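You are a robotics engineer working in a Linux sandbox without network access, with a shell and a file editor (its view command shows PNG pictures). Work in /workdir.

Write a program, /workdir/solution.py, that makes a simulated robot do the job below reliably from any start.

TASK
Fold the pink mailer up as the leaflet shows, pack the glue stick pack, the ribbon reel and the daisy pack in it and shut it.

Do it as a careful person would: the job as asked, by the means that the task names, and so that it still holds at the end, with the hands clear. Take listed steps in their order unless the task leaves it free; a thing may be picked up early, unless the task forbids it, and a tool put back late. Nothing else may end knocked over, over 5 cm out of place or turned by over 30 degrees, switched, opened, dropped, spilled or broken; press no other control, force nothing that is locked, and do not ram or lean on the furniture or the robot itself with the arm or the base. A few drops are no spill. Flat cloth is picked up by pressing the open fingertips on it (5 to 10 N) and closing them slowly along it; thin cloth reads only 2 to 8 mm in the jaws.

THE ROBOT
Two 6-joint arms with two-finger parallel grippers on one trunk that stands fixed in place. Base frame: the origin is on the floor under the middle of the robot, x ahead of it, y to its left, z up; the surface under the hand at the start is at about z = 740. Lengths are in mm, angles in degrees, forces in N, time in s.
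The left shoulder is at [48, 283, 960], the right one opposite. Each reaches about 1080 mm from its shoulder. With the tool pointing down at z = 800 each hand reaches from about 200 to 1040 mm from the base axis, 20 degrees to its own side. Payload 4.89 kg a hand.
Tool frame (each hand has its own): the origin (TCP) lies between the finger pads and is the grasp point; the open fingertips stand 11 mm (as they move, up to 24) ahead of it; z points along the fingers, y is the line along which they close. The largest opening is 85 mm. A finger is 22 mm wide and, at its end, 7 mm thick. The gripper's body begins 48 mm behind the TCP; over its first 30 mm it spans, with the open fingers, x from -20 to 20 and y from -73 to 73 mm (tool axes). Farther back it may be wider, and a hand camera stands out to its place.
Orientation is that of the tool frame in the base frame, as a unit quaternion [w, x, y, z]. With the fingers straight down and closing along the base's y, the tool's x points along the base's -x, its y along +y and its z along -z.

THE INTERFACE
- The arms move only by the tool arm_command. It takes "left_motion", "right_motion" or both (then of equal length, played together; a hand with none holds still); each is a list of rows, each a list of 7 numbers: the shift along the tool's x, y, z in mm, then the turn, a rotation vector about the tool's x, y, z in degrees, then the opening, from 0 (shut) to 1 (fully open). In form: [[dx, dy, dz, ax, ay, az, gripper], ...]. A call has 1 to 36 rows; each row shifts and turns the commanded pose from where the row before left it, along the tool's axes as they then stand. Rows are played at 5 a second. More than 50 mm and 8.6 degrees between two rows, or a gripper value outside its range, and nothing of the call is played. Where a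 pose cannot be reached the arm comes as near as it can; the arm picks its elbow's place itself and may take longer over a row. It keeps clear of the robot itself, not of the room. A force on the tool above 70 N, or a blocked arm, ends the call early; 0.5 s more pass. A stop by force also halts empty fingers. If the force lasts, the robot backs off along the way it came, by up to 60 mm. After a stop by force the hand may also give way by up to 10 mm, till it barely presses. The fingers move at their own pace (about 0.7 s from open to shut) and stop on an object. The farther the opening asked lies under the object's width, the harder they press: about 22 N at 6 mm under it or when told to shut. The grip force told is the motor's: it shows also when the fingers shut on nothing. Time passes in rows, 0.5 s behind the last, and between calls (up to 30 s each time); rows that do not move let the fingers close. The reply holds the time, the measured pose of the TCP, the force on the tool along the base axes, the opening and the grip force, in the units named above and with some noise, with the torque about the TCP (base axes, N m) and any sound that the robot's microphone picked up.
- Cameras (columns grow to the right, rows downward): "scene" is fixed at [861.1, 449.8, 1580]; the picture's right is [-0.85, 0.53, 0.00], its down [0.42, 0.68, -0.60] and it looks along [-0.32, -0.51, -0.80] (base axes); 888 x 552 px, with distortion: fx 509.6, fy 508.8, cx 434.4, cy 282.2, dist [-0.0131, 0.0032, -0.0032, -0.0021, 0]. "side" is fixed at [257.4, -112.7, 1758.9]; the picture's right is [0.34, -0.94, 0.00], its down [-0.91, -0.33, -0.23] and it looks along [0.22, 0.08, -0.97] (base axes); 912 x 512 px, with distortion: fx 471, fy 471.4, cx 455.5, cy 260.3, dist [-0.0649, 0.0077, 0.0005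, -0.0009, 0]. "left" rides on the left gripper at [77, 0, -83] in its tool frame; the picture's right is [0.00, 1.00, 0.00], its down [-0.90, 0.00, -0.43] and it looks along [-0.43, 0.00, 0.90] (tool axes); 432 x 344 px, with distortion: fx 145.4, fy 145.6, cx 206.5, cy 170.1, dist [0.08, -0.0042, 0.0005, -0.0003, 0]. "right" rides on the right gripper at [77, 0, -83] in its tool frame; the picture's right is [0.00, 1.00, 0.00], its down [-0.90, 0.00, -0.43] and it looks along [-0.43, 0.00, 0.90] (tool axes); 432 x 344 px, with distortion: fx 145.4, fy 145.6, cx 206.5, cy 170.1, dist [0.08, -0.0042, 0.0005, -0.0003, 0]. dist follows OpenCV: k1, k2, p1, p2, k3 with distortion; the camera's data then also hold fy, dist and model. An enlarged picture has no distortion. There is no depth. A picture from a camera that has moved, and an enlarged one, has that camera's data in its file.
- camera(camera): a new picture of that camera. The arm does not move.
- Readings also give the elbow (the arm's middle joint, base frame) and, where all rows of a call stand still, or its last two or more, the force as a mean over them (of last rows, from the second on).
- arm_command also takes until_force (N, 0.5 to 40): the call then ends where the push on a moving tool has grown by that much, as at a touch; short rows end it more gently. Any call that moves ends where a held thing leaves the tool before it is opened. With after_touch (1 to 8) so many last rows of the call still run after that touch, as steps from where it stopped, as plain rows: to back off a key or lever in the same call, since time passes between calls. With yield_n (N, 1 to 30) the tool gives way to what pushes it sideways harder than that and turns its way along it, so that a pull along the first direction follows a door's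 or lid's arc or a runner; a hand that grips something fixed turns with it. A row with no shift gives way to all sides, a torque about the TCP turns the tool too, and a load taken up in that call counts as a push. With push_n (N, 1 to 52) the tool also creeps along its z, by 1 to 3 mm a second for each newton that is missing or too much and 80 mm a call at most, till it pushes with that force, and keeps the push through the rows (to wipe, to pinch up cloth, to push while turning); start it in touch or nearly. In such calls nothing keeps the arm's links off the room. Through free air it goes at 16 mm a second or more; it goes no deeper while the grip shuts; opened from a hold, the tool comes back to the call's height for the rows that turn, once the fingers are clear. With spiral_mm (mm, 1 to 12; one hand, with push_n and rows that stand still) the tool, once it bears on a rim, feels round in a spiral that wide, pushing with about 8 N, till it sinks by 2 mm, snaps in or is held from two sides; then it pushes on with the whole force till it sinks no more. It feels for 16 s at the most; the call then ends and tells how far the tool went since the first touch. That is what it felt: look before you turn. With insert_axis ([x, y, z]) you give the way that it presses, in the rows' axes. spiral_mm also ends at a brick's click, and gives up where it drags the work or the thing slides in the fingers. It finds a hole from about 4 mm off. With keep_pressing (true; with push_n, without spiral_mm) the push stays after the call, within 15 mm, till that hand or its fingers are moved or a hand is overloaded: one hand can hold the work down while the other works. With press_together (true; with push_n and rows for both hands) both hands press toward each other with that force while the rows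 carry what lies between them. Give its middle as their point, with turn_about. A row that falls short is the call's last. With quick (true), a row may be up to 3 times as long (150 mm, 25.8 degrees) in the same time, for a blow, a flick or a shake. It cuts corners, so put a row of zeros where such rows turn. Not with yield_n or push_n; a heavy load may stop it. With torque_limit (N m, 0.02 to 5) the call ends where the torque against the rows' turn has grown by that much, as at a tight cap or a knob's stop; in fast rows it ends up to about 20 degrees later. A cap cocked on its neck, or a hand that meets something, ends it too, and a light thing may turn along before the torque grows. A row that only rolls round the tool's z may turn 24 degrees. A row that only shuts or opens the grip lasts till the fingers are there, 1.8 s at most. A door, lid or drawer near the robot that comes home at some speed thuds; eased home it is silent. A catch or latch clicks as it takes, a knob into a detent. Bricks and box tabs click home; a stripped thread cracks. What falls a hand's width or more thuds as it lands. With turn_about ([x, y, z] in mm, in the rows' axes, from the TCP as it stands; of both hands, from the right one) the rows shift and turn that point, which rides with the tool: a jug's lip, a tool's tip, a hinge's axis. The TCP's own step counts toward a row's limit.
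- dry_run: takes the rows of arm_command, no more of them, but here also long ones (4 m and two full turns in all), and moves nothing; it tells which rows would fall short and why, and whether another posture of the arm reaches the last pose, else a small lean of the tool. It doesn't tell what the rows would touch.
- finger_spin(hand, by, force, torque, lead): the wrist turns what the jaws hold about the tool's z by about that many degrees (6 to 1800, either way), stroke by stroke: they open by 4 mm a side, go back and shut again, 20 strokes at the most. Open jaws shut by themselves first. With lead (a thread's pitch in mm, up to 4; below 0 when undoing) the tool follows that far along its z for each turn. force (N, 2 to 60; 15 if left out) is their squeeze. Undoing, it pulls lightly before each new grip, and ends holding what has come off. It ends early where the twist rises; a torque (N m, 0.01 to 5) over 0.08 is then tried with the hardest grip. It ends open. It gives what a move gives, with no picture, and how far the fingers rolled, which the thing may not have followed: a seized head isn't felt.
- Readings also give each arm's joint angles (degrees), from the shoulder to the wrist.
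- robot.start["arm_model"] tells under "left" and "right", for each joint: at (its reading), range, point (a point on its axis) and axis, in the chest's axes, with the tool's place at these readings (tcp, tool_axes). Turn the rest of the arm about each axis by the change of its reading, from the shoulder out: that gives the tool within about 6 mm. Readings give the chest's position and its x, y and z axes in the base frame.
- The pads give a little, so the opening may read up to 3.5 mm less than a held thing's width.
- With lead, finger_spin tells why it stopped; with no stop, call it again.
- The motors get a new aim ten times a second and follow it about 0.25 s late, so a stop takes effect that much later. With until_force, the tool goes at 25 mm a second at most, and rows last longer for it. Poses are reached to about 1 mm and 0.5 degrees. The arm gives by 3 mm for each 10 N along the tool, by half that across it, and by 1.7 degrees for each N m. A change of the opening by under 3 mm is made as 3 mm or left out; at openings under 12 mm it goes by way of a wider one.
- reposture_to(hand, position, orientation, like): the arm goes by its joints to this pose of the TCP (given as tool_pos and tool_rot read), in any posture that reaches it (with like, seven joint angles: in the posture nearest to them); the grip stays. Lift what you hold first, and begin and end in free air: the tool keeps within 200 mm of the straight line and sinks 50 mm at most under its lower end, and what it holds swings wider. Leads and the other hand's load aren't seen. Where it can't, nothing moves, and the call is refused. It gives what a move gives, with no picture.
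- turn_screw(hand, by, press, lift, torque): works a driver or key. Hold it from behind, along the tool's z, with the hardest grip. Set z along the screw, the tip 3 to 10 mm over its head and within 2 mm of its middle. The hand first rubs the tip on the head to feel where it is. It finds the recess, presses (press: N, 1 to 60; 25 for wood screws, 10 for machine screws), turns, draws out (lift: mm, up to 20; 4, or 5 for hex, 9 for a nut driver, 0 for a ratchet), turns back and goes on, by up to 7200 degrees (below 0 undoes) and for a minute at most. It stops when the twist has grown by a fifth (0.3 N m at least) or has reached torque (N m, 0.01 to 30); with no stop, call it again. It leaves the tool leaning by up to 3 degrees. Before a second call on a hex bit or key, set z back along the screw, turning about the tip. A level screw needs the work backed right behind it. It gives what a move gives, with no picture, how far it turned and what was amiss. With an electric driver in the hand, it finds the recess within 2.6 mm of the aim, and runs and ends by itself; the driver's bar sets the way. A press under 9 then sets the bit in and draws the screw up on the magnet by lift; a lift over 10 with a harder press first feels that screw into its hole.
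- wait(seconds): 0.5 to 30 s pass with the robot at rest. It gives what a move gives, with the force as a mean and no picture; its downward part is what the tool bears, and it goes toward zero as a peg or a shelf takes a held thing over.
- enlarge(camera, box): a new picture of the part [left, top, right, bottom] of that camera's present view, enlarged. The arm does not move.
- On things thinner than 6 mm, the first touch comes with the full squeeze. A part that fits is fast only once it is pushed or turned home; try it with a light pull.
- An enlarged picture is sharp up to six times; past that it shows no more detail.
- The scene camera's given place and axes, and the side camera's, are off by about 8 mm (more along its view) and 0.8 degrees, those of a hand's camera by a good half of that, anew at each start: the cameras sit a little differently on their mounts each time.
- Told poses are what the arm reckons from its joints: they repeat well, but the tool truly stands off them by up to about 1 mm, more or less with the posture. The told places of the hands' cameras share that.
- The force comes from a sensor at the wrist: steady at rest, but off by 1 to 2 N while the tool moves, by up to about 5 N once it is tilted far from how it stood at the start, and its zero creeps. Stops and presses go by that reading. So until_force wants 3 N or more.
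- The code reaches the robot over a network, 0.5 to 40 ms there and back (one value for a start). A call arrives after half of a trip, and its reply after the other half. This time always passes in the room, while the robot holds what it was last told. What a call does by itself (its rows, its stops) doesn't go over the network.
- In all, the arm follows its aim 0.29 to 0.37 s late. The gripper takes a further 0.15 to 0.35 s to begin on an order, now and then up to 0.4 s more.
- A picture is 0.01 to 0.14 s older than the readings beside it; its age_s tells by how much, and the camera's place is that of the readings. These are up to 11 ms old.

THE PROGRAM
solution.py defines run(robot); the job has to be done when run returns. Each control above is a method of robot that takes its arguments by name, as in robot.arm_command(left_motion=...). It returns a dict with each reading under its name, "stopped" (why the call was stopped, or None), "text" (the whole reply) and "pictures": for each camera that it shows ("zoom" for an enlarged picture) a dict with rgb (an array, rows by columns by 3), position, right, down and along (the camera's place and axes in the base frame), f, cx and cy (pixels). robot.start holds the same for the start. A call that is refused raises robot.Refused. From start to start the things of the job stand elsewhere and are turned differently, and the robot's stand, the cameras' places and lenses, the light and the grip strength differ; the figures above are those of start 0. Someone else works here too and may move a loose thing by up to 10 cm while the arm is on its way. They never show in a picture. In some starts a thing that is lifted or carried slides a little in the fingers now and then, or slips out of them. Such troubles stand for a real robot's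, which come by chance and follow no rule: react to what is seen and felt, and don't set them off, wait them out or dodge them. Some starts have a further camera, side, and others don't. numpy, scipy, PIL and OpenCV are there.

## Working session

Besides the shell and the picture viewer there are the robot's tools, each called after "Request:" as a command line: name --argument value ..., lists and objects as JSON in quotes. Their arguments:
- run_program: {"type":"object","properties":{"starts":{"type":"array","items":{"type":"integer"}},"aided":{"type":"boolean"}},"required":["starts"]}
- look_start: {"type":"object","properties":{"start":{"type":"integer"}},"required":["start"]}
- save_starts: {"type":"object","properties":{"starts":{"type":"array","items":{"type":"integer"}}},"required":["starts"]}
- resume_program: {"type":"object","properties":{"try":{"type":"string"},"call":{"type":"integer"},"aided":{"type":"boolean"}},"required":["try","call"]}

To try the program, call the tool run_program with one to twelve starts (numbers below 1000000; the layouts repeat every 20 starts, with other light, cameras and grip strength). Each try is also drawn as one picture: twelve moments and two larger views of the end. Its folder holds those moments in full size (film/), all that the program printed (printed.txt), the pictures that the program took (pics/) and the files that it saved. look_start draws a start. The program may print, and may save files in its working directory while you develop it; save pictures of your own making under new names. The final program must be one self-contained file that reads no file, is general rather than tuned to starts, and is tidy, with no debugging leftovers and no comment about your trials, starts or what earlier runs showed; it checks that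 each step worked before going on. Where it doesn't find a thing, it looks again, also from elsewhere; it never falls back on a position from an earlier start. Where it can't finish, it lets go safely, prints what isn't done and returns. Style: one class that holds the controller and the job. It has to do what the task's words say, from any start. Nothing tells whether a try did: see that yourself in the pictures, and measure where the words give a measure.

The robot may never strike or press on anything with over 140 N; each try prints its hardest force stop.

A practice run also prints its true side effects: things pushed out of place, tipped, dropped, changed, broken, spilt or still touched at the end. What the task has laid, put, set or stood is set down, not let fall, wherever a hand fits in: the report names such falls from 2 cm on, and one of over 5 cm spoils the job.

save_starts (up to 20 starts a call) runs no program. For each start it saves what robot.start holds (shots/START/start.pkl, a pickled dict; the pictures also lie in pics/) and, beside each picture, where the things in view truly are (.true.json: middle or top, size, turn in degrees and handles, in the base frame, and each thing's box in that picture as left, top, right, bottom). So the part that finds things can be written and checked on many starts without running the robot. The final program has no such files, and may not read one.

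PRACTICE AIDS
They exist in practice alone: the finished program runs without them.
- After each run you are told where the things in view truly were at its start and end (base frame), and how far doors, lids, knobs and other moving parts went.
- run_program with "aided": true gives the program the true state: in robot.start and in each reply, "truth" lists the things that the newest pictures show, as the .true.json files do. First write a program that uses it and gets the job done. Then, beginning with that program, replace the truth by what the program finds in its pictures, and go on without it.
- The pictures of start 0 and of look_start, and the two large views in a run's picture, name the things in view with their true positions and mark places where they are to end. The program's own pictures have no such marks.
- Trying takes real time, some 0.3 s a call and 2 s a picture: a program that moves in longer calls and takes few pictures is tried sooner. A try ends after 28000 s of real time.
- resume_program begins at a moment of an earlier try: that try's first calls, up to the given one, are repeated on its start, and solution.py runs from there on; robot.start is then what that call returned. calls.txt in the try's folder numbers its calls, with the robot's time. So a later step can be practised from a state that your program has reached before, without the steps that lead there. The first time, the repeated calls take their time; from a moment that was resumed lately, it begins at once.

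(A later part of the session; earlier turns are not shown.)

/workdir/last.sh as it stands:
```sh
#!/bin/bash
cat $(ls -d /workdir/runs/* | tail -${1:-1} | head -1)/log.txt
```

Request:
run_program --starts '[11,31,51]' --aided true

```text
start 11: the program ran to its end; ended at 121 s after 32 calls; force stops 1, the hardest at 70 N; side effects: kit box is still touched; picture: runs/014_start11/film.png
truly, at the start (base frame, mm): pink mailer middle [476.0, -42.0, 741.0], turned -75.0 degrees; glue stick pack middle [611.0, 252.0, 748.0], turned -122.0 degrees; pink mailer inside top [480.0, -41.0, 743.0], turned -75.0 degrees; ribbon reel middle [659.0, -211.0, 749.0], turned 132.0 degrees; daisy pack middle [559.0, -356.0, 749.0], turned 24.0 degrees; pink mailer left lid wing middle [616.0, 110.0, 741.0], turned to 0.0 degrees (shut 90.0, open 0.0); pink mailer tuck flap middle [724.0, 25.0, 741.0], turned to -0.0 degrees (shut 90.0, open 0.0); pink mailer left back ear middle [528.0, 96.0, 741.0], turned to 0.0 degrees (shut 90.0, open 0.0); pink mailer lid middle [644.0, 3.0, 741.0], turned to -0.0 degrees (shut 90.0, open 0.0); pink mailer back wall middle [561.0, -19.0, 741.0], turned to -0.0 degrees (shut 90.0, open 0.0); pink mailer left wall top middle [433.0, 117.0, 741.0], turned to 0.0 degrees (shut 90.0, open 0.0); pink mailer left inner wall middle [424.0, 150.0, 741.0], turned to 0.0 degrees (shut 90.0, open 0.0); pink mailer left outer wall middle [442.0, 83.0, 741.0], turned to -0.0 degrees (shut 90.0, open 0.0); pink mailer right inner wall middle [528.0, -234.0, 741.0], turned to 0.0 degrees (shut 90.0, open 0.0); pink mailer right lid wing middle [674.0, -103.0, 741.0], turned to 0.0 degrees (shut 90.0, open 0.0); pink mailer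 right wall top middle [519.0, -201.0, 741.0], turned to 0.0 degrees (shut 90.0, open 0.0)
truly, at the end (base frame, mm): pink mailer middle [511.0, -35.0, 741.0], turned -91.0 degrees; glue stick pack middle [611.0, 252.0, 748.0], turned -122.0 degrees; pink mailer inside top [515.0, -36.0, 743.0], turned -91.0 degrees; ribbon reel middle [659.0, -211.0, 749.0], turned 132.0 degrees; daisy pack middle [559.0, -356.0, 749.0], turned 24.0 degrees; pink mailer front wall middle [439.0, -34.0, 768.0], turned to 58.3 degrees (shut 90.0, open 0.0); pink mailer right outer wall middle [508.0, -165.0, 742.0], turned to 0.1 degrees (shut 90.0, open 0.0); pink mailer back wall middle [600.0, -38.0, 742.0], turned to 0.0 degrees (shut 90.0, open 0.0); pink mailer right front ear middle [436.0, -154.0, 767.0], turned to 0.0 degrees (shut 90.0, open 0.0); pink mailer right back ear middle [595.0, -157.0, 742.0], turned to 0.2 degrees (shut 90.0, open 0.0); pink mailer right wall top middle [508.0, -200.0, 742.0], turned to -0.1 degrees (shut 90.0, open 0.0); pink mailer left front ear middle [442.0, 86.0, 767.0], turned to 0.0 degrees (shut 90.0, open 0.0); pink mailer right inner wall middle [507.0, -235.0, 742.0], turned to -0.1 degrees (shut 90.0, open 0.0); pink mailer lid middle [686.0, -40.0, 742.0], turned to -0.0 degrees (shut 90.0, open 0.0); pink mailer left outer wall middle [515.0, 95.0, 742.0], turned to 0.0 degrees (shut 90.0, open 0.0); pink mailer right lid wing middle [684.0, -150.0, 742.0], turned to 0.1 degrees (shut 90.0, open 0.0)
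truly, parts that move: pink mailer left lid wing turns from 90 (shut) to 0 (open) degrees: 0 at the start, 0 to 0 on the way, 0 at the end; pink mailer tuck flap turns from 90 (shut) to 0 (open) degrees: -0 at the start, -0 to -0 on the way, -0 at the end; pink mailer left back ear turns from 90 (shut) to 0 (open) degrees: 0 at the start, 0 to 0 on the way, 0 at the end; pink mailer lid turns from 90 (shut) to 0 (open) degrees: -0 at the start, -0.1 to -0 on the way, -0 at the end; pink mailer back wall turns from 90 (shut) to 0 (open) degrees: -0 at the start, -0 to 0.1 on the way, 0 at the end; pink mailer left wall top turns from 90 (shut) to 0 (open) degrees: 0 at the start, -0.1 to 0 on the way, -0.1 at the end; pink mailer left inner wall turns from 90 (shut) to 0 (open) degrees: 0 at the start, 0 to 0 on the way, 0 at the end; pink mailer left outer wall turns from 90 (shut) to 0 (open) degrees: -0 at the start, -0 to 0.6 on the way, 0 at the end

start 31: the program ran to its end; ended at 68 s after 28 calls; force stops 0; side effects: kit box right side is still touched; picture: runs/014_start31/film.png
truly, at the start (base frame, mm): pink mailer middle [476.0, -42.0, 741.0], turned -75.0 degrees; glue stick pack middle [611.0, 252.0, 748.0], turned -122.0 degrees; pink mailer inside top [480.0, -41.0, 743.0], turned -75.0 degrees; ribbon reel middle [659.0, -212.0, 749.0], turned 132.0 degrees; daisy pack middle [559.0, -357.0, 749.0], turned 24.0 degrees; pink mailer left back ear middle [528.0, 96.0, 741.0], turned to 0.0 degrees (shut 90.0, open 0.0); pink mailer left lid wing middle [616.0, 110.0, 741.0], turned to 0.0 degrees (shut 90.0, open 0.0); pink mailer left outer wall middle [442.0, 83.0, 741.0], turned to -0.0 degrees (shut 90.0, open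 0.0); pink mailer left wall top middle [433.0, 117.0, 741.0], turned to 0.0 degrees (shut 90.0, open 0.0); pink mailer back wall middle [561.0, -19.0, 741.0], turned to -0.0 degrees (shut 90.0, open 0.0); pink mailer lid middle [644.0, 3.0, 741.0], turned to -0.0 degrees (shut 90.0, open 0.0); pink mailer left inner wall middle [424.0, 150.0, 741.0], turned to 0.0 degrees (shut 90.0, open 0.0); pink mailer tuck flap middle [724.0, 25.0, 741.0], turned to -0.0 degrees (shut 90.0, open 0.0); pink mailer left front ear middle [361.0, 51.0, 741.0], turned to -0.0 degrees (shut 90.0, open 0.0); pink mailer front wall middle [391.0, -65.0, 741.0], turned to 0.0 degrees (shut 90.0, open 0.0); pink mailer right lid wing middle [673.0, -103.0, 741.0], turned to 0.0 degrees (shut 90.0, open 0.0)
truly, at the end (base frame, mm): pink mailer middle [476.0, -43.0, 742.0], turned -75.0 degrees; glue stick pack middle [611.0, 252.0, 748.0], turned -122.0 degrees; pink mailer inside top [480.0, -42.0, 743.0], turned -75.0 degrees; ribbon reel middle [659.0, -212.0, 749.0], turned 132.0 degrees; daisy pack middle [559.0, -357.0, 749.0], turned 24.0 degrees; pink mailer right outer wall middle [510.0, -169.0, 741.0], turned to 0.1 degrees (shut 90.0, open 0.0); pink mailer right wall top middle [520.0, -202.0, 741.0], turned to 0.0 degrees (shut 90.0, open 0.0); pink mailer lid middle [559.0, -21.0, 822.0], turned to 87.3 degrees (shut 90.0, open 0.0); pink mailer right back ear middle [587.0, -137.0, 756.0], turned to 0.3 degrees (shut 90.0, open 0.0); pink mailer right front ear middle [424.0, -182.0, 742.0], turned to 1.1 degrees (shut 90.0, open 0.0); pink mailer right inner wall middle [529.0, -235.0, 742.0], turned to -0.0 degrees (shut 90.0, open 0.0); pink mailer tuck flap middle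 [523.0, -30.0, 896.0], turned to -0.9 degrees (shut 90.0, open 0.0); pink mailer left lid wing middle [530.0, 86.0, 822.0], turned to -1.0 degrees (shut 90.0, open 0.0); pink mailer right lid wing middle [594.0, -124.0, 825.0], turned to -17.5 degrees (shut 90.0, open 0.0); pink mailer back wall middle [557.0, -21.0, 757.0], turned to 29.6 degrees (shut 90.0, open 0.0); pink mailer front wall middle [391.0, -67.0, 742.0], turned to 0.0 degrees (shut 90.0, open 0.0)
truly, parts that move: pink mailer left back ear turns from 90 (shut) to 0 (open) degrees: 0 at the start, 0 to 0 on the way, -0 at the end; pink mailer left lid wing turns from 90 (shut) to 0 (open) degrees: 0 at the start, -12 to 0 on the way, -1 at the end; pink mailer left outer wall turns from 90 (shut) to 0 (open) degrees: -0 at the start, -0 to -0 on the way, -0 at the end; pink mailer left wall top turns from 90 (shut) to 0 (open) degrees: 0 at the start, 0 to 0 on the way, 0 at the end; pink mailer back wall turns from 90 (shut) to 0 (open) degrees: -0 at the start, -0 to 57.3 on the way, 29.6 at the end; pink mailer lid turns from 90 (shut) to 0 (open) degrees: -0 at the start, -0 to 140.5 on the way, 87.3 at the end; pink mailer left inner wall turns from 90 (shut) to 0 (open) degrees: 0 at the start, 0 to 0 on the way, 0 at the end; pink mailer tuck flap turns from 90 (shut) to 0 (open) degrees: -0 at the start, -0.9 to 4.4 on the way, -0.9 at the end

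start 51: the program ran to its end; ended at 123 s after 31 calls; force stops 0; side effects: kit box is still touched; picture: runs/014_start51/film.png
truly, at the start (base frame, mm): pink mailer middle [476.0, -42.0, 741.0], turned -75.0 degrees; glue stick pack middle [611.0, 252.0, 748.0], turned -122.0 degrees; pink mailer inside top [480.0, -41.0, 743.0], turned -75.0 degrees; ribbon reel middle [659.0, -212.0, 749.0], turned 132.0 degrees; daisy pack middle [559.0, -357.0, 749.0], turned 24.0 degrees; pink mailer left lid wing middle [616.0, 110.0, 741.0], turned to 0.0 degrees (shut 90.0, open 0.0); pink mailer left back ear middle [528.0, 96.0, 741.0], turned to 0.0 degrees (shut 90.0, open 0.0); pink mailer lid middle [644.0, 3.0, 741.0], turned to -0.0 degrees (shut 90.0, open 0.0); pink mailer back wall middle [561.0, -19.0, 741.0], turned to -0.0 degrees (shut 90.0, open 0.0); pink mailer tuck flap middle [724.0, 25.0, 741.0], turned to -0.0 degrees (shut 90.0, open 0.0); pink mailer left outer wall middle [442.0, 83.0, 741.0], turned to -0.0 degrees (shut 90.0, open 0.0); pink mailer left wall top middle [433.0, 117.0, 741.0], turned to 0.0 degrees (shut 90.0, open 0.0); pink mailer left inner wall middle [424.0, 150.0, 741.0], turned to 0.0 degrees (shut 90.0, open 0.0); pink mailer right inner wall middle [528.0, -235.0, 741.0], turned to 0.0 degrees (shut 90.0, open 0.0); pink mailer right lid wing middle [673.0, -103.0, 741.0], turned to 0.0 degrees (shut 90.0, open 0.0); pink mailer right wall top middle [519.0, -202.0, 741.0], turned to 0.0 degrees (shut 90.0, open 0.0)
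truly, at the end (base frame, mm): pink mailer middle [494.0, -40.0, 741.0], turned -85.0 degrees; glue stick pack middle [611.0, 252.0, 748.0], turned -122.0 degrees; pink mailer inside top [498.0, -40.0, 743.0], turned -85.0 degrees; ribbon reel middle [659.0, -212.0, 749.0], turned 132.0 degrees; daisy pack middle [559.0, -357.0, 749.0], turned 24.0 degrees; pink mailer front wall middle [423.0, -47.0, 769.0], turned to 62.3 degrees (shut 90.0, open 0.0); pink mailer back wall middle [582.0, -32.0, 742.0], turned to 0.1 degrees (shut 90.0, open 0.0); pink mailer right outer wall middle [506.0, -170.0, 742.0], turned to 0.6 degrees (shut 90.0, open 0.0); pink mailer right back ear middle [591.0, -152.0, 742.0], turned to 0.1 degrees (shut 90.0, open 0.0); pink mailer right front ear middle [435.0, -166.0, 768.0], turned to 0.0 degrees (shut 90.0, open 0.0); pink mailer right wall top middle [509.0, -204.0, 742.0], turned to -0.1 degrees (shut 90.0, open 0.0); pink mailer left front ear middle [413.0, 73.0, 768.0], turned to 0.3 degrees (shut 90.0, open 0.0); pink mailer right inner wall middle [512.0, -239.0, 742.0], turned to -0.1 degrees (shut 90.0, open 0.0); pink mailer lid middle [668.0, -25.0, 742.0], turned to -0.1 degrees (shut 90.0, open 0.0); pink mailer right lid wing middle [678.0, -135.0, 742.0], turned to -0.0 degrees (shut 90.0, open 0.0); pink mailer left outer wall middle [483.0, 89.0, 742.0], turned to 0.2 degrees (shut 90.0, open 0.0)
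truly, parts that move: pink mailer left lid wing turns from 90 (shut) to 0 (open) degrees: 0 at the start, 0 to 0 on the way, 0 at the end; pink mailer left back ear turns from 90 (shut) to 0 (open) degrees: 0 at the start, 0 to 0 on the way, 0 at the end; pink mailer lid turns from 90 (shut) to 0 (open) degrees: -0 at the start, -0.2 to -0 on the way, -0.1 at the end; pink mailer back wall turns from 90 (shut) to 0 (open) degrees: -0 at the start, -0 to 0.1 on the way, 0.1 at the end; pink mailer tuck flap turns from 90 (shut) to 0 (open) degrees: -0 at the start, -0 to -0 on the way, -0 at the end; pink mailer left outer wall turns from 90 (shut) to 0 (open) degrees: -0 at the start, -0 to 0.5 on the way, 0.2 at the end; pink mailer left wall top turns from 90 (shut) to 0 (open) degrees: 0 at the start, -0.2 to 0 on the way, -0.2 at the end; pink mailer left inner wall turns from 90 (shut) to 0 (open) degrees: 0 at the start, 0 to 0 on the way, 0 at the end
```

```bash
cd /workdir; for i in 3 2 1; do ./last.sh $i; echo; done
```

```text
[4] press | l -25.0,-137.2,80.3 F 0.0,-0.2,0.1 | r 35.4,20.6,8.6 F -1.9,-4.6,30.1 w44.3 box 0,0,1,0d,0 
table [ -24.95 -125.02   -3.26] [ 0.31 -0.33  0.37]
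edge [ -25.55 -118.89   -3.36] [-0.7  -9.87  1.57] box 0,1,1,0d,0 
deep [ -24.8  -118.69  -21.18] [  0.01 -10.62   5.33]
8 [ -25.25 -117.01  -14.86] [-1.45 -9.97 -1.31] box 1,3,1,-1d,0 FW=6 ROW=1
20 [ -25.59 -115.47   -5.04] [ -0.48 -11.65  -6.36] box 1,3,1,-1d,0 FW=14 ROW=1
40 [ -26.22 -105.16   17.74] [ -2.99 -14.55   4.6 ] box 1,3,1,-1d,0 FW=36
60 [-25.01 -86.12  32.08] [ 1.02 -6.41  2.56] box 1,4,1,-1d,0 FW=60
rel box 1,4,1,-1d,0 FW=28
40 [ -25.09 -102.48   21.59] [-1.01 -4.32  1.25] box 1,4,1,-1d,0 FW=40
70 [-24.61 -76.61  40.89] [ 0.79 -4.61  0.89] box 1,4,1,-1d,0 FW=69
110 [-24.71 -43.59  41.38] [  1.36 -11.29   3.49] box 1,4,1,-1d,0 FW=104
140 [-24.36 -30.58  39.22] [ -5.78 -29.55  29.89] box 3,12,1,-6d,0 FW=110
   * {'stopped in row 7 (right hand)': 'the force on the tool passed its limit at 70 N (the readings are from after the stop); the commanded pose is now the measured one'}
   stopped: stopped in row 7 (right hand): the force on the tool passed its limit at 70 N (the readings are from after the stop); the commanded pose is now the measured one
at [ -4.25 -25.28  21.39] box 3,19,1,-10d,0 FW=97
wait 0 37.4 box 4,21,1,-10d,0 FW=58
at [-0.38 -3.47  1.94] box 4,27,1,-12d,0 FW=96
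wait 5 47.0 box 4,27,1,-13d,0 FW=58
at [-0.34 -2.8   1.29] box 4,30,1,-13d,0 FW=91
wait 10 61.6 box 4,30,1,-13d,0 FW=58
at [-0.38 -1.67  1.12] box 3,34,1,-16d,0 FW=86
wait 20 86.2 box 3,34,1,-16d,0 FW=58
at [ 0.25 -1.97  0.84] box 3,37,1,-17d,0 FW=84
wait 30 120.8 box 2,36,1,-16d,0 FW=58
120.8 220.72921061515808

[4] press | l -30.1,303.6,80.3 F -0.6,0.2,-0.4 | r 94.9,-0.0,10.9 F -1.1,-5.3,20.4 w85.7 box 0,0,2,0d,0 
table [-30.24 291.25  -0.7 ] [-0.03 -0.84  2.11]
edge [-30.54 285.84  -0.35] [-0.36  3.62  2.87] box 0,0,2,0d,0 
deep [-30.52 285.89  -0.42] [-2.92  4.07  9.12]
deep [-30.43 285.87  -0.42] [-4.3   1.05 22.94]
[-30.61 285.8   -0.4 ] [-0.79  8.38  2.43] box 1,-0,2,0d,0 
[-31.16 284.87  10.42] [-1.35  7.68 -0.21] box 1,-0,2,0d,0 BW=1 L=2
[-31.26 283.33  23.38] [-2.88  8.49 -0.45] box 1,-0,2,0d,0 BW=3 L=4
[-29.87 279.23  32.17] [-0.38  6.6  -1.07] box 1,-1,2,1d,0 BW=4 L=6 TF=2
[-29.74 268.29  35.26] [ 0.78  3.57 -2.02] box 1,-1,2,1d,0 BW=7 L=7 TF=2
[-29.5  253.71  47.1 ] [ 0.91  3.75 -2.43] box 1,-1,2,1d,0 BW=11 L=10 TF=3
[-29.09 228.16  97.03] [ 0.89  1.65 -3.16] box 1,-1,3,1d,1 BW=22 L=13 RFE=1 ROW=1 TF=4
[-28.46 188.99 137.2 ] [ 0.56  3.09 -2.75] box 1,-1,3,0d,1 BW=37 L=13 RFE=1 ROW=1
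[-30.22 138.71 128.39] [-1.65  4.2   1.28] box 1,-0,1,0d,0 BW=19 L=59 RFE=1
[-28.96  93.88  98.03] [ 1.1   3.46 -0.78] box 1,-0,1,0d,0 BW=32 L=73 RFE=1
[-28.82  54.43  78.36] [ 0.11  3.32 -1.05] box 1,-0,1,0d,0 BW=37 L=107 RFE=1
[-28.6   29.65  59.65] [0.29 4.62 2.14] box 1,-0,1,0d,0 BW=36 L=132 RFE=1 RLW=-18
[-28.64   9.13  37.02] [-0.61  1.18 10.96] box 1,-0,1,0d,0 BW=57 LLW=-9 L=140 RFE=1 RLW=-34
box 1,-0,2,0d,0 BW=30 LLW=-1 L=87 RFE=1 RLW=-18 TF=-1
68.3 156.17266416549683

[4] press | l -25.3,-137.3,80.5 F 0.3,0.3,-0.3 | r 35.2,20.3,8.6 F -6.1,-4.8,30.1 w44.1 box 0,0,1,0d,0 
table [ -25.43 -124.51   -3.98] [0.31 0.32 0.1 ]
edge [ -26.19 -115.96   -4.49] [ -0.95 -11.96   1.26] box 1,3,1,-1d,0 ROW=1
8 [ -26.3  -113.6     2.37] [ -4.91 -12.81  -1.65] box 1,5,1,-1d,0 FW=6 ROW=1
20 [ -26.19 -110.88   14.85] [ -5.13 -13.41  -1.31] box 1,5,1,-1d,0 FW=18 ROW=1
40 [-24.94 -99.76  35.3 ] [ -3.1  -11.22   2.76] box 1,5,1,-1d,0 FW=40 ROW=1
60 [-23.92 -83.12  49.17] [-0.29 -5.33  0.91] box 1,5,1,-1d,0 FW=60 ROW=1
rel box 1,5,1,-1d,0 FW=27 ROW=1
40 [ -24.3  -102.23   23.39] [-0.97 -2.87 -0.35] box 1,5,1,-1d,0 FW=36 ROW=1
70 [-23.58 -76.58  43.1 ] [ 1.41 -4.87  1.48] box 1,5,1,-1d,0 FW=67 ROW=1
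110 [-23.62 -43.01  43.52] [ 1.33 -8.06  3.23] box 1,5,1,-1d,0 FW=102 ROW=1
140 [-23.65 -30.35  41.23] [ -5.03 -29.36  28.63] box 3,12,1,-5d,0 FW=108
at [ -3.93 -24.3   21.95] box 3,15,1,-7d,0 FW=108 ROW=1
wait 0 38.6 box 3,15,1,-7d,0 FW=60 ROW=1
at [ -2.85 -23.81  19.58] box 3,15,1,-7d,0 FW=106 ROW=1
wait 5 48.4 box 3,16,1,-8d,0 FW=62 ROW=1
at [ -2.77 -22.88  17.76] box 3,16,1,-8d,0 FW=106 ROW=1
wait 10 63.1 box 3,17,1,-9d,0 FW=62 ROW=1
at [ -1.78 -19.65  15.28] box 3,17,1,-9d,0 FW=105 ROW=1
wait 20 87.9 box 4,18,1,-9d,0 FW=62
at [ -1.15 -17.02  13.52] box 4,18,1,-9d,0 FW=106
wait 30 122.7 box 3,18,1,-10d,0 FW=62
122.7 249.7584285736084
```

```bash
cd /workdir; ls; cat lib.py; echo ------; cat exp.py; ls runs; ls runs/014_start31 runs/014_start31/film
```

```text
__pycache__
exp.py
last.sh
lib.py
mk.sh
mont.py
pics
runs
shots
solution.py
start0
tools.py
v
import numpy as np, cv2, json, time
from scipy.spatial.transform import Rotation as Rot
_log=open('log.txt','w')
def print(*a):
    _log.write(' '.join(str(x) for x in a)+'\n'); _log.flush()
def unit(v):
    v=np.asarray(v,float); return v/np.linalg.norm(v)
def rot(axis,deg): return Rot.from_rotvec(unit(axis)*np.radians(deg)).as_matrix()
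def frame(z,x):
    z=unit(z); x=np.asarray(x,float); x=unit(x-z*(x@z)); return np.column_stack([x,np.cross(z,x),z])
def proj(cam,P):
    d=np.asarray(P,float)-np.array(cam['position']); x=d@np.array(cam['right']);y=d@np.array(cam['down']);z=d@np.array(cam['along'])
    x=x/z;y=y/z
    if cam.get('dist') is not None:
        k1,k2,p1,p2,k3=cam['dist']; r=x*x+y*y; s=1+k1*r+k2*r*r
        x,y=x*s+2*p1*x*y+p2*(r+2*x*x),y*s+p1*(r+2*y*y)+2*p2*x*y
    return np.stack([cam['f']*x+cam['cx'],cam.get('fy',cam['f'])*y+cam['cy']],-1)
X,Y,Z=np.eye(3)
def tiplen(g):
    # reach of the fingertips beyond the TCP at opening g
    w=85*g/2
    return 11+ (np.sqrt(57.15**2-(w-5.1)**2)-np.sqrt(57.15**2-(42.5-5.1)**2))*13/13.7
class Dev:
    def __init__(s,robot):
        s.r=robot; s.last=robot.start; s.n=0; s.cmd={}; s.g={}
        s.cams=dict(robot.start.get('pictures') or {})
        for h in('left','right'):
            s.sync(h); s.g[h]=min(1,max(0,s.last[h+'_width']/85))
        s.o=np.zeros(3); s.B=np.eye(3); s.th={}; s.t0=time.time()
        s.upd(robot.start)
    def upd(s,r):
        for t in r.get('truth') or []: s.th[t['name']]=t
    def meas(s,h):
        q=s.last[h+'_tool_rot']; return np.array(s.last[h+'_tool_pos'],float),Rot.from_quat([q[1],q[2],q[3],q[0]]).as_matrix()
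    def sync(s,h): s.cmd[h]=s.meas(h)
    def setbox(s):
        m=s.th['pink mailer']; c=np.array(m['centre'],float); a=np.radians(m['yaw'])
        s.o=np.array([c[0],c[1],740.]); s.B=rot(Z,np.degrees(a))
    def W(s,p): return s.o+s.B@np.asarray(p,float)
    def L(s,p): return s.B.T@(np.asarray(p,float)-s.o)
    def wp(s,tip,R,g=0,off=(0,0,0)):
        "waypoint from a fingertip point and orientation in the box frame"
        Rw=s.B@R
        return (s.W(tip)-Rw@(np.array([0,0,tiplen(g)])+off),Rw,g)
    def tip(s,h,off=(0,0,0)):
        p,R=s.meas(h); return s.L(p+R@(np.array([0,0,tiplen(s.last[h+'_width']/85)])+off))
    def F(s,h): return s.B.T@np.array(s.last.get(h+'_mean force') or s.last[h+'_contact_force'])
    def move(s,left=None,right=None,step=40,astep=8,hold=0,**kw):
        paths={h:(w if isinstance(w,list) else [w]) for h,w in(('left',left),('right',right)) if w is not None}
        n=max(len(w) for w in paths.values())
        for h in paths: paths[h]=paths[h]+[paths[h][-1]]*(n-len(paths[h]))
        rows={h:[] for h in paths}; cur={h:s.cmd[h] for h in paths}
        for i in range(n):
            k=1
            for h in paths:
                p,R,g=paths[h][i]; p0,R0=cur[h]
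                k=max(k,int(np.ceil(np.linalg.norm(p-p0)/step)),int(np.ceil(np.degrees(Rot.from_matrix(R0.T@R).magnitude())/astep)))
            for h in paths:
                p,R,g=paths[h][i]; p0,R0=cur[h]; rv=Rot.from_matrix(R0.T@R).as_rotvec()/k; Rc=R0
                for j in range(k):
                    rows[h].append([*(Rc.T@(p-p0)/k),*np.degrees(rv),g]); Rc=Rc@Rot.from_rotvec(rv).as_matrix()
                cur[h]=(p,R); s.g[h]=g
        for h in paths: rows[h]+=[[0,0,0,0,0,0,s.g[h]]]*hold
        N=len(next(iter(rows.values())))
        for a in range(0,N,36):
            r=s.r.arm_command(**{h+'_motion':[[float(v) for v in x] for x in rows[h][a:a+36]] for h in rows},**kw)
            s.last=r; s.upd(r); s.n+=1
            extra={k:v for k,v in r.items() if not any(k.endswith(e) for e in('tool_pos','tool_rot','_force','mean force','moment','width','angles','elbow','z of')) and k not in('t','text','pictures','truth','chest position','chest axes','stopped')}
            extra={k:v for k,v in extra.items() if 'as much as was asked' not in str(v) and 'still pressing' not in k and k!='stops so far'}
            if extra: print('   *',extra)
            if r['stopped']:
                if 'as much as was asked' not in r['stopped']: print('   stopped:',r['stopped'])
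                for h in ('left','right'): s.sync(h)
                return r
        for h in paths: s.cmd[h]=cur[h]
        if 'push_n' in kw or 'yield_n' in kw:
            for h in paths: s.sync(h)
        return r
    def rel(s,h,d,g=None,**kw):
        p,R=s.cmd[h]; return s.move(**{h:(p+s.B@np.asarray(d,float),R,s.g[h] if g is None else g)},**kw)
    def ax(s,h,v): return [float(x) for x in s.cmd[h][1].T@s.B@unit(v)]
    def show(s,tag='',hands='lr',ang=None):
        o=f'[{s.n}] {tag}'
        f=lambda v:','.join(f'{x:.1f}' for x in v)
        for h in('left','right'):
            if h[0] not in hands: continue
            p,R=s.meas(h); e=p-s.cmd[h][0]
            o+=f' | {h[0]} {f(s.tip(h))} F {f(s.F(h))}'+(f' e {f(s.B.T@e)}' if np.linalg.norm(e)>1.2 else '')+(f' w{s.last[h+"_width"]:.1f}' if s.last[h+"_width"]>.2 else '')
        print(o+' '+s.angs(ang))
    def angs(s,only=None):
        ab=lambda n:''.join(w[0] for w in n[12:].split()).upper()
        m=s.th.get('pink mailer')
        if m is None: return ''
        c=s.L(m['centre']); dy=(m['yaw']-np.degrees(np.arctan2(s.B[1,0],s.B[0,0]))+180)%360-180
        return f"box {c[0]:.0f},{c[1]:.0f},{c[2]:.0f},{dy:.0f}d,{m.get('tilt')} "+' '.join(f"{ab(n)}={t['now']:.0f}" for n,t in sorted(s.th.items()) if 'now' in t and (abs(t['now'])>.6 if only is None else ab(n) in only))
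    def angles(s,tag=''):
        ab=lambda n:''.join(w[0] for w in n[12:].split()).upper()
        m=s.th['pink mailer']
        print('    ',tag,'box',np.round(s.L(m['centre']),0),m['yaw'],m.get('tilt'),' '.join(f"{ab(n)}={t['now']:.0f}" for n,t in sorted(s.th.items()) if 'now' in t))
    def snap(s,name,cam='scene',at=(0,30,40),rad=220):
        if cam not in s.cams: s.cams[cam]=s.r.camera(camera=cam)['pictures'][cam]; s.n+=1
        c=s.cams[cam]; P=s.W(at); u,v=proj(c,P); k=rad*c['f']/np.linalg.norm(P-c['position'])
        H,Wd=c['rgb'].shape[:2]
        r=s.r.enlarge(camera=cam,box=[int(max(0,u-k)),int(max(0,v-k*.62)),int(min(Wd,u+k)),int(min(H,v+k*.62))]); s.n+=1
        s.upd(r); s.save(r['pictures']['zoom'],name); return r
    def pic(s,name,cam):
        r=s.r.camera(camera=cam); s.n+=1; s.upd(r); s.save(r['pictures'][cam],name); return r
    def save(s,p,n):
        cv2.imwrite(n+'.png',cv2.cvtColor(p['rgb'],cv2.COLOR_RGB2BGR))
        json.dump({a:(np.asarray(b).tolist() if not isinstance(b,str) else b) for a,b in p.items() if a!='rgb'},open(n+'.json','w'))
np.set_printoptions(suppress=True,precision=2,linewidth=200)
------
def hold(d,h,p,R,g,n):
    d.move(**{h:d.wp([p[0],p[1],60],R,g)})
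    d.move(**{h:d.wp([p[0],p[1],p[2]],R,g)},hold=1)
    d.rel(h,[0,0,0],hold=6,push_n=n,keep_pressing=True,insert_axis=d.ax(h,-Z)); d.show('press')
def front(d,deep,push):
    h='left'; R=rot(X,-1)@frame(-Z,-Y); off=np.array([-11.,0,0])
    d.move(left=d.wp([-25,-126,80],R,0,off),right=d.wp([40,20,100],frame(rot(Y,35)@-Z,X),.5))
    hold(d,'right',(35,20,12),frame(rot(Y,35)@-Z,X),.5,40)
    d.move(left=d.wp([-25,-125,2],R,0,off),hold=1)
    d.rel(h,[0,0,0],hold=5,push_n=3,insert_axis=d.ax(h,-Z)); print('table',d.tip(h,off),d.F(h))
    d.rel(h,Y*4,hold=6,step=1,push_n=push,insert_axis=d.ax(h,Y)); print('edge',d.tip(h,off),d.F(h),d.angs())
    y0=d.tip(h,off)[1]+119.4
    if deep:
        d.rel(h,[0,0,0],hold=6,push_n=deep,insert_axis=d.ax(h,-Z)); print('deep',d.tip(h,off),d.F(h))
    z0=d.tip(h,off)[2]
    def arc(a,dl):
        s,c=np.sin(np.radians(a)),np.cos(np.radians(a))
        return d.wp([-25,y0-56.5-(62.9-dl)*c-1.5*s,z0+1.5+(62.9-dl)*s-1.5*c],R,0,off)
    dl=push/5
    for a0,a1 in ((0,8),(8,20),(20,40),(40,60)):
        d.move(left=[arc(a,dl) for a in np.linspace(a0,a1,5)[1:]],hold=2); print(a1,d.tip(h,off),d.F(h),d.angs())
    d.rel(h,[0,-35,5],hold=2); print('rel',d.angs())
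    if d.th['pink mailer front wall']['now']<12: return
    d.move(left=d.wp([-25,-125,8],R,0,off))
    def arc2(a,r=42):
        s,c=np.sin(np.radians(a)),np.cos(np.radians(a))
        if a<=90: return d.wp([-25,-56.5-62.9*c-1.5*s,max(8,min(r+1.5,62.9*s-18))],R,0,off)
        return d.wp([-25,-56.5-r*c-1.5*s,1.5+r*s-1.5*c],R,0,off)
    for aa in ((20,30,40),(50,60,70),(80,90,110),(125,140)):
        d.move(left=[arc2(a) for a in aa],step=8,hold=2); print(aa[-1],d.tip(h,off),d.F(h),d.angs())
    for w in (0,5,10,20,30):
        d.move(left=[arc2(a) for a in (90,110,125,141)],step=20,hold=2); print('at',d.F(h),d.angs())
        if w: d.r.wait(seconds=w)
        d.move(left=[arc2(a) for a in (125,110,90,60)],step=20,hold=2); print('wait',w,d.last['t'],d.angs())
def back(d):
    h='left'; R=lambda t:rot(X,-t)@frame(-Z,-Y); off=np.array([11.,0,0])
    RR=frame(rot(Y,50)@-Z,-X)
    d.move(left=d.wp([-30,293,80],R(-1),0,off),right=d.wp([100,0,100],frame(-Z,-Y),1))
    hold(d,'right',(95,0,14),RR,1,25)
    d.move(left=d.wp([-30,292,2],R(-1),0,off),hold=1)
    d.rel(h,[0,0,0],hold=5,push_n=3,insert_axis=d.ax(h,-Z)); print('table',d.tip(h,off),d.F(h))
    d.rel(h,-Y*4,hold=6,step=1,push_n=5,insert_axis=d.ax(h,-Y)); print('edge',d.tip(h,off),d.F(h),d.angs())
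    y0=d.tip(h,off)[1]-286
    for n in (10,25):
        d.rel(h,[0,0,0],hold=6,push_n=n,insert_axis=d.ax(h,-Z)); print('deep',d.tip(h,off),d.F(h))
    for y,z,t in [(285.2,12,0),(284,24,0),(282,36,10),(279,45,25),(270,48,30),(255,60,30),(230,110,35),(190,150,45),(140,140,50),(95,110,45),(56,90,35),(30,70,20),(10,45,0)]:
        d.move(left=d.wp([-30,y+y0,z],R(t),0,off),step=8,astep=4,hold=2); print(d.tip(h,off),d.F(h),d.angs())
        if y in(190,56): d.snap('b%d'%y,at=(0,100,80),rad=300)
    d.snap('b10',at=(0,100,80),rad=300)
    d.r.wait(seconds=20)
    d.move(left=[d.wp([-30,70,90],R(30),0,off),d.wp([-30,130,120],R(30),0,off)],hold=2); print(d.angs())
    d.snap('c',at=(0,100,80),rad=300)
def run(robot):
    d=Dev(robot); d.setbox(); k=robot.start['left_tool_pos'][1]
    if abs(k-186.9)<.3: front(d,20,10)
    if abs(k-101.8)<.3: back(d)
    if abs(k-100.6)<.3: front(d,0,13)
    print(d.last['t'],time.time()-d.t0)
002_start5
003_start7
004_start14
005_start14
006_start14
007_start14
008_start11
009_start12
010_start14
011_start14
012_start14
014_start11
014_start31
014_start51
runs/014_start31:
b10.json
b10.png
b190.json
b190.png
b56.json
b56.png
c.json
c.png
calls.txt
film
film.png
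log.txt
pics
printed.txt
solution.py

runs/014_start31/film:
00_0s.png
01_6s.png
02_12s.png
03_12s.png
04_19s.png
05_26s.png
06_31s.png
07_36s.png
08_43s.png
09_43s.png
10_66s.png
11_68s.png
```

View /workdir/start0/pics/000_scene.png

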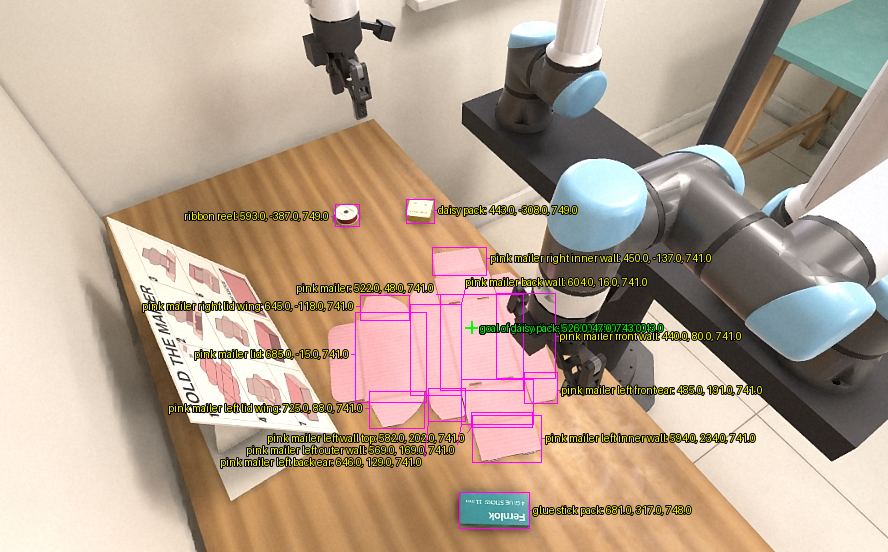

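View /workdir/runs/014_start11/film.png

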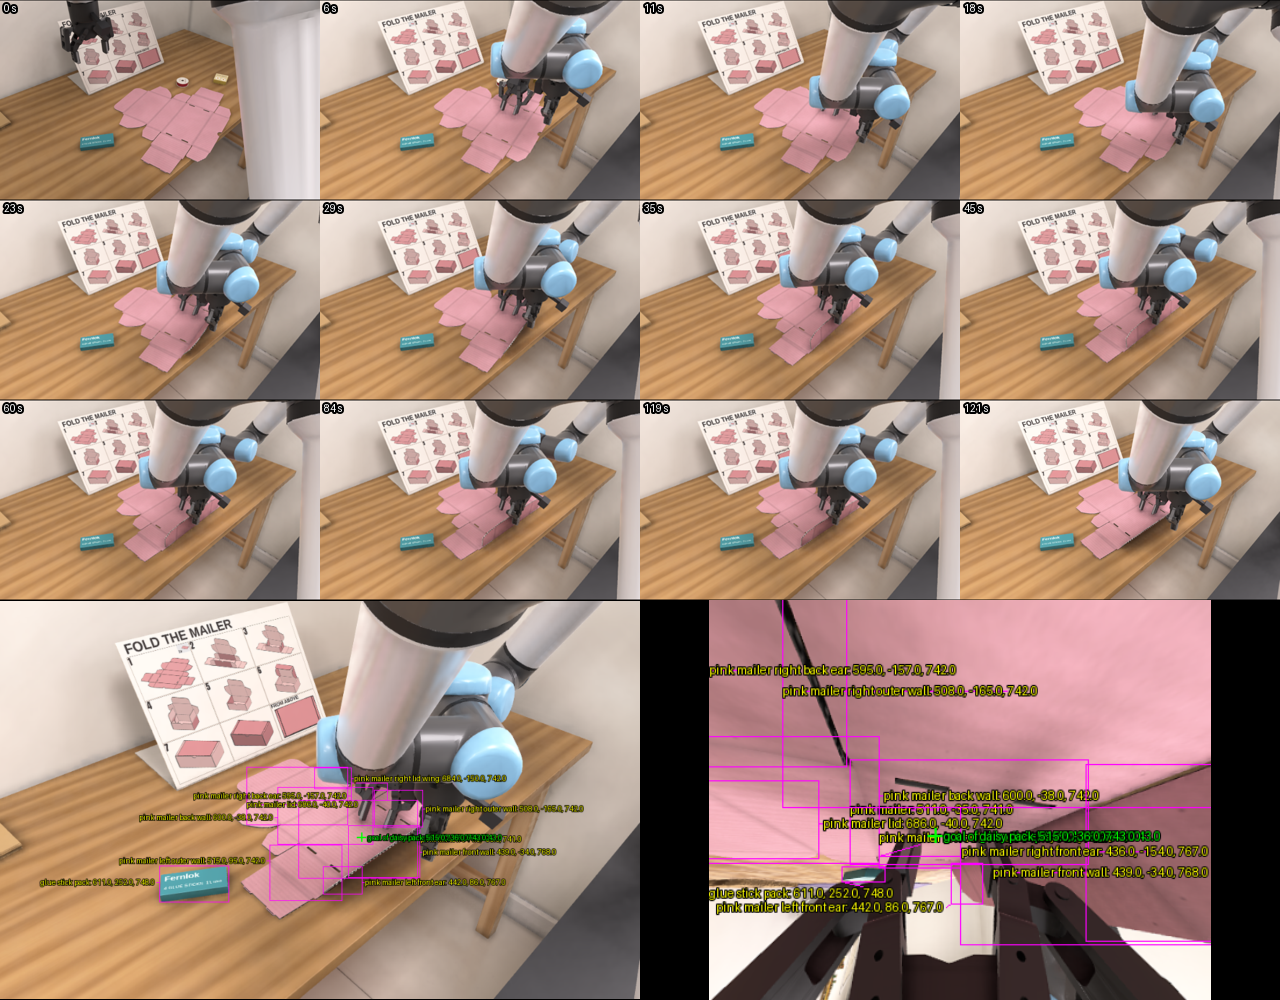

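```bash
cd /workdir; cat runs/014_start11/log.txt; cat runs/014_start11/printed.txt | tail -20; cat mont.py; cat tools.py; ls pics | head -30; cat shots/11/*scene*.true.json 2>/dev/null | head -c 3000; ls shots/11 shots/11/*
```

```text
[4] press | l -25.0,-137.2,80.3 F 0.0,-0.2,0.1 | r 35.4,20.6,8.6 F -1.9,-4.6,30.1 w44.3 box 0,0,1,0d,0 
table [ -24.95 -125.02   -3.26] [ 0.31 -0.33  0.37]
edge [ -25.55 -118.89   -3.36] [-0.7  -9.87  1.57] box 0,1,1,0d,0 
deep [ -24.8  -118.69  -21.18] [  0.01 -10.62   5.33]
8 [ -25.25 -117.01  -14.86] [-1.45 -9.97 -1.31] box 1,3,1,-1d,0 FW=6 ROW=1
20 [ -25.59 -115.47   -5.04] [ -0.48 -11.65  -6.36] box 1,3,1,-1d,0 FW=14 ROW=1
40 [ -26.22 -105.16   17.74] [ -2.99 -14.55   4.6 ] box 1,3,1,-1d,0 FW=36
60 [-25.01 -86.12  32.08] [ 1.02 -6.41  2.56] box 1,4,1,-1d,0 FW=60
rel box 1,4,1,-1d,0 FW=28
40 [ -25.09 -102.48   21.59] [-1.01 -4.32  1.25] box 1,4,1,-1d,0 FW=40
70 [-24.61 -76.61  40.89] [ 0.79 -4.61  0.89] box 1,4,1,-1d,0 FW=69
110 [-24.71 -43.59  41.38] [  1.36 -11.29   3.49] box 1,4,1,-1d,0 FW=104
140 [-24.36 -30.58  39.22] [ -5.78 -29.55  29.89] box 3,12,1,-6d,0 FW=110
   * {'stopped in row 7 (right hand)': 'the force on the tool passed its limit at 70 N (the readings are from after the stop); the commanded pose is now the measured one'}
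   stopped: stopped in row 7 (right hand): the force on the tool passed its limit at 70 N (the readings are from after the stop); the commanded pose is now the measured one
at [ -4.25 -25.28  21.39] box 3,19,1,-10d,0 FW=97
wait 0 37.4 box 4,21,1,-10d,0 FW=58
at [-0.38 -3.47  1.94] box 4,27,1,-12d,0 FW=96
wait 5 47.0 box 4,27,1,-13d,0 FW=58
at [-0.34 -2.8   1.29] box 4,30,1,-13d,0 FW=91
wait 10 61.6 box 4,30,1,-13d,0 FW=58
at [-0.38 -1.67  1.12] box 3,34,1,-16d,0 FW=86
wait 20 86.2 box 3,34,1,-16d,0 FW=58
at [ 0.25 -1.97  0.84] box 3,37,1,-17d,0 FW=84
wait 30 120.8 box 2,36,1,-16d,0 FW=58
120.8 220.72921061515808
import sys,cv2,glob,numpy as np
# usage: mont.py [run|-] cols scale names...
run=sys.argv[1]; run=sorted(glob.glob('/workdir/runs/*'))[-1] if run=='-' else sorted(glob.glob(f'/workdir/runs/{run}*'))[-1]
cols=int(sys.argv[2]); sc=float(sys.argv[3]); ims=[]
for n in sys.argv[4:]:
    for f in sorted(glob.glob(f'{run}/{n}.png')):
        im=cv2.imread(f); W=int(888*sc);H=int(550*sc)
        k=min(W/im.shape[1],H/im.shape[0]); im=cv2.resize(im,None,fx=k,fy=k,interpolation=cv2.INTER_AREA)
        c=np.zeros((H,W,3),'u1'); im=im[:H,:W]; c[:im.shape[0],:im.shape[1]]=im
        cv2.putText(c,f.split('/')[-1][:-4],(4,18),0,.6,(0,255,255),2); ims.append(c)
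while len(ims)%cols: ims.append(np.zeros_like(ims[0]))
cv2.imwrite('/workdir/v/m.jpg',np.vstack([np.hstack(ims[i:i+cols]) for i in range(0,len(ims),cols)]),[1,88])
import json,pickle,numpy as np,cv2
def proj(cam,P):
    d=np.asarray(P,float)-np.array(cam['position']); x=d@np.array(cam['right']);y=d@np.array(cam['down']);z=d@np.array(cam['along'])
    x=x/z;y=y/z
    if cam.get('dist') is not None:
        k1,k2,p1,p2,k3=cam['dist']; r=x*x+y*y; s=1+k1*r+k2*r*r
        x,y=x*s+2*p1*x*y+p2*(r+2*x*x),y*s+p1*(r+2*y*y)+2*p2*x*y
    return np.stack([cam['f']*x+cam['cx'],cam.get('fy',cam['f'])*y+cam['cy']],-1),z
def load(p):
    c=json.load(open(p+'.json')); c['rgb']=cv2.imread(p+'.png')[...,::-1].copy(); return c
shots/11/start.pkl

shots/11:
pics
start.pkl

shots/11/pics:
000_left.json
000_left.png
000_left.true.json
000_right.json
000_right.png
000_right.true.json
000_scene.json
000_scene.png
000_scene.true.json
000_side.json
000_side.png
000_side.true.json
```

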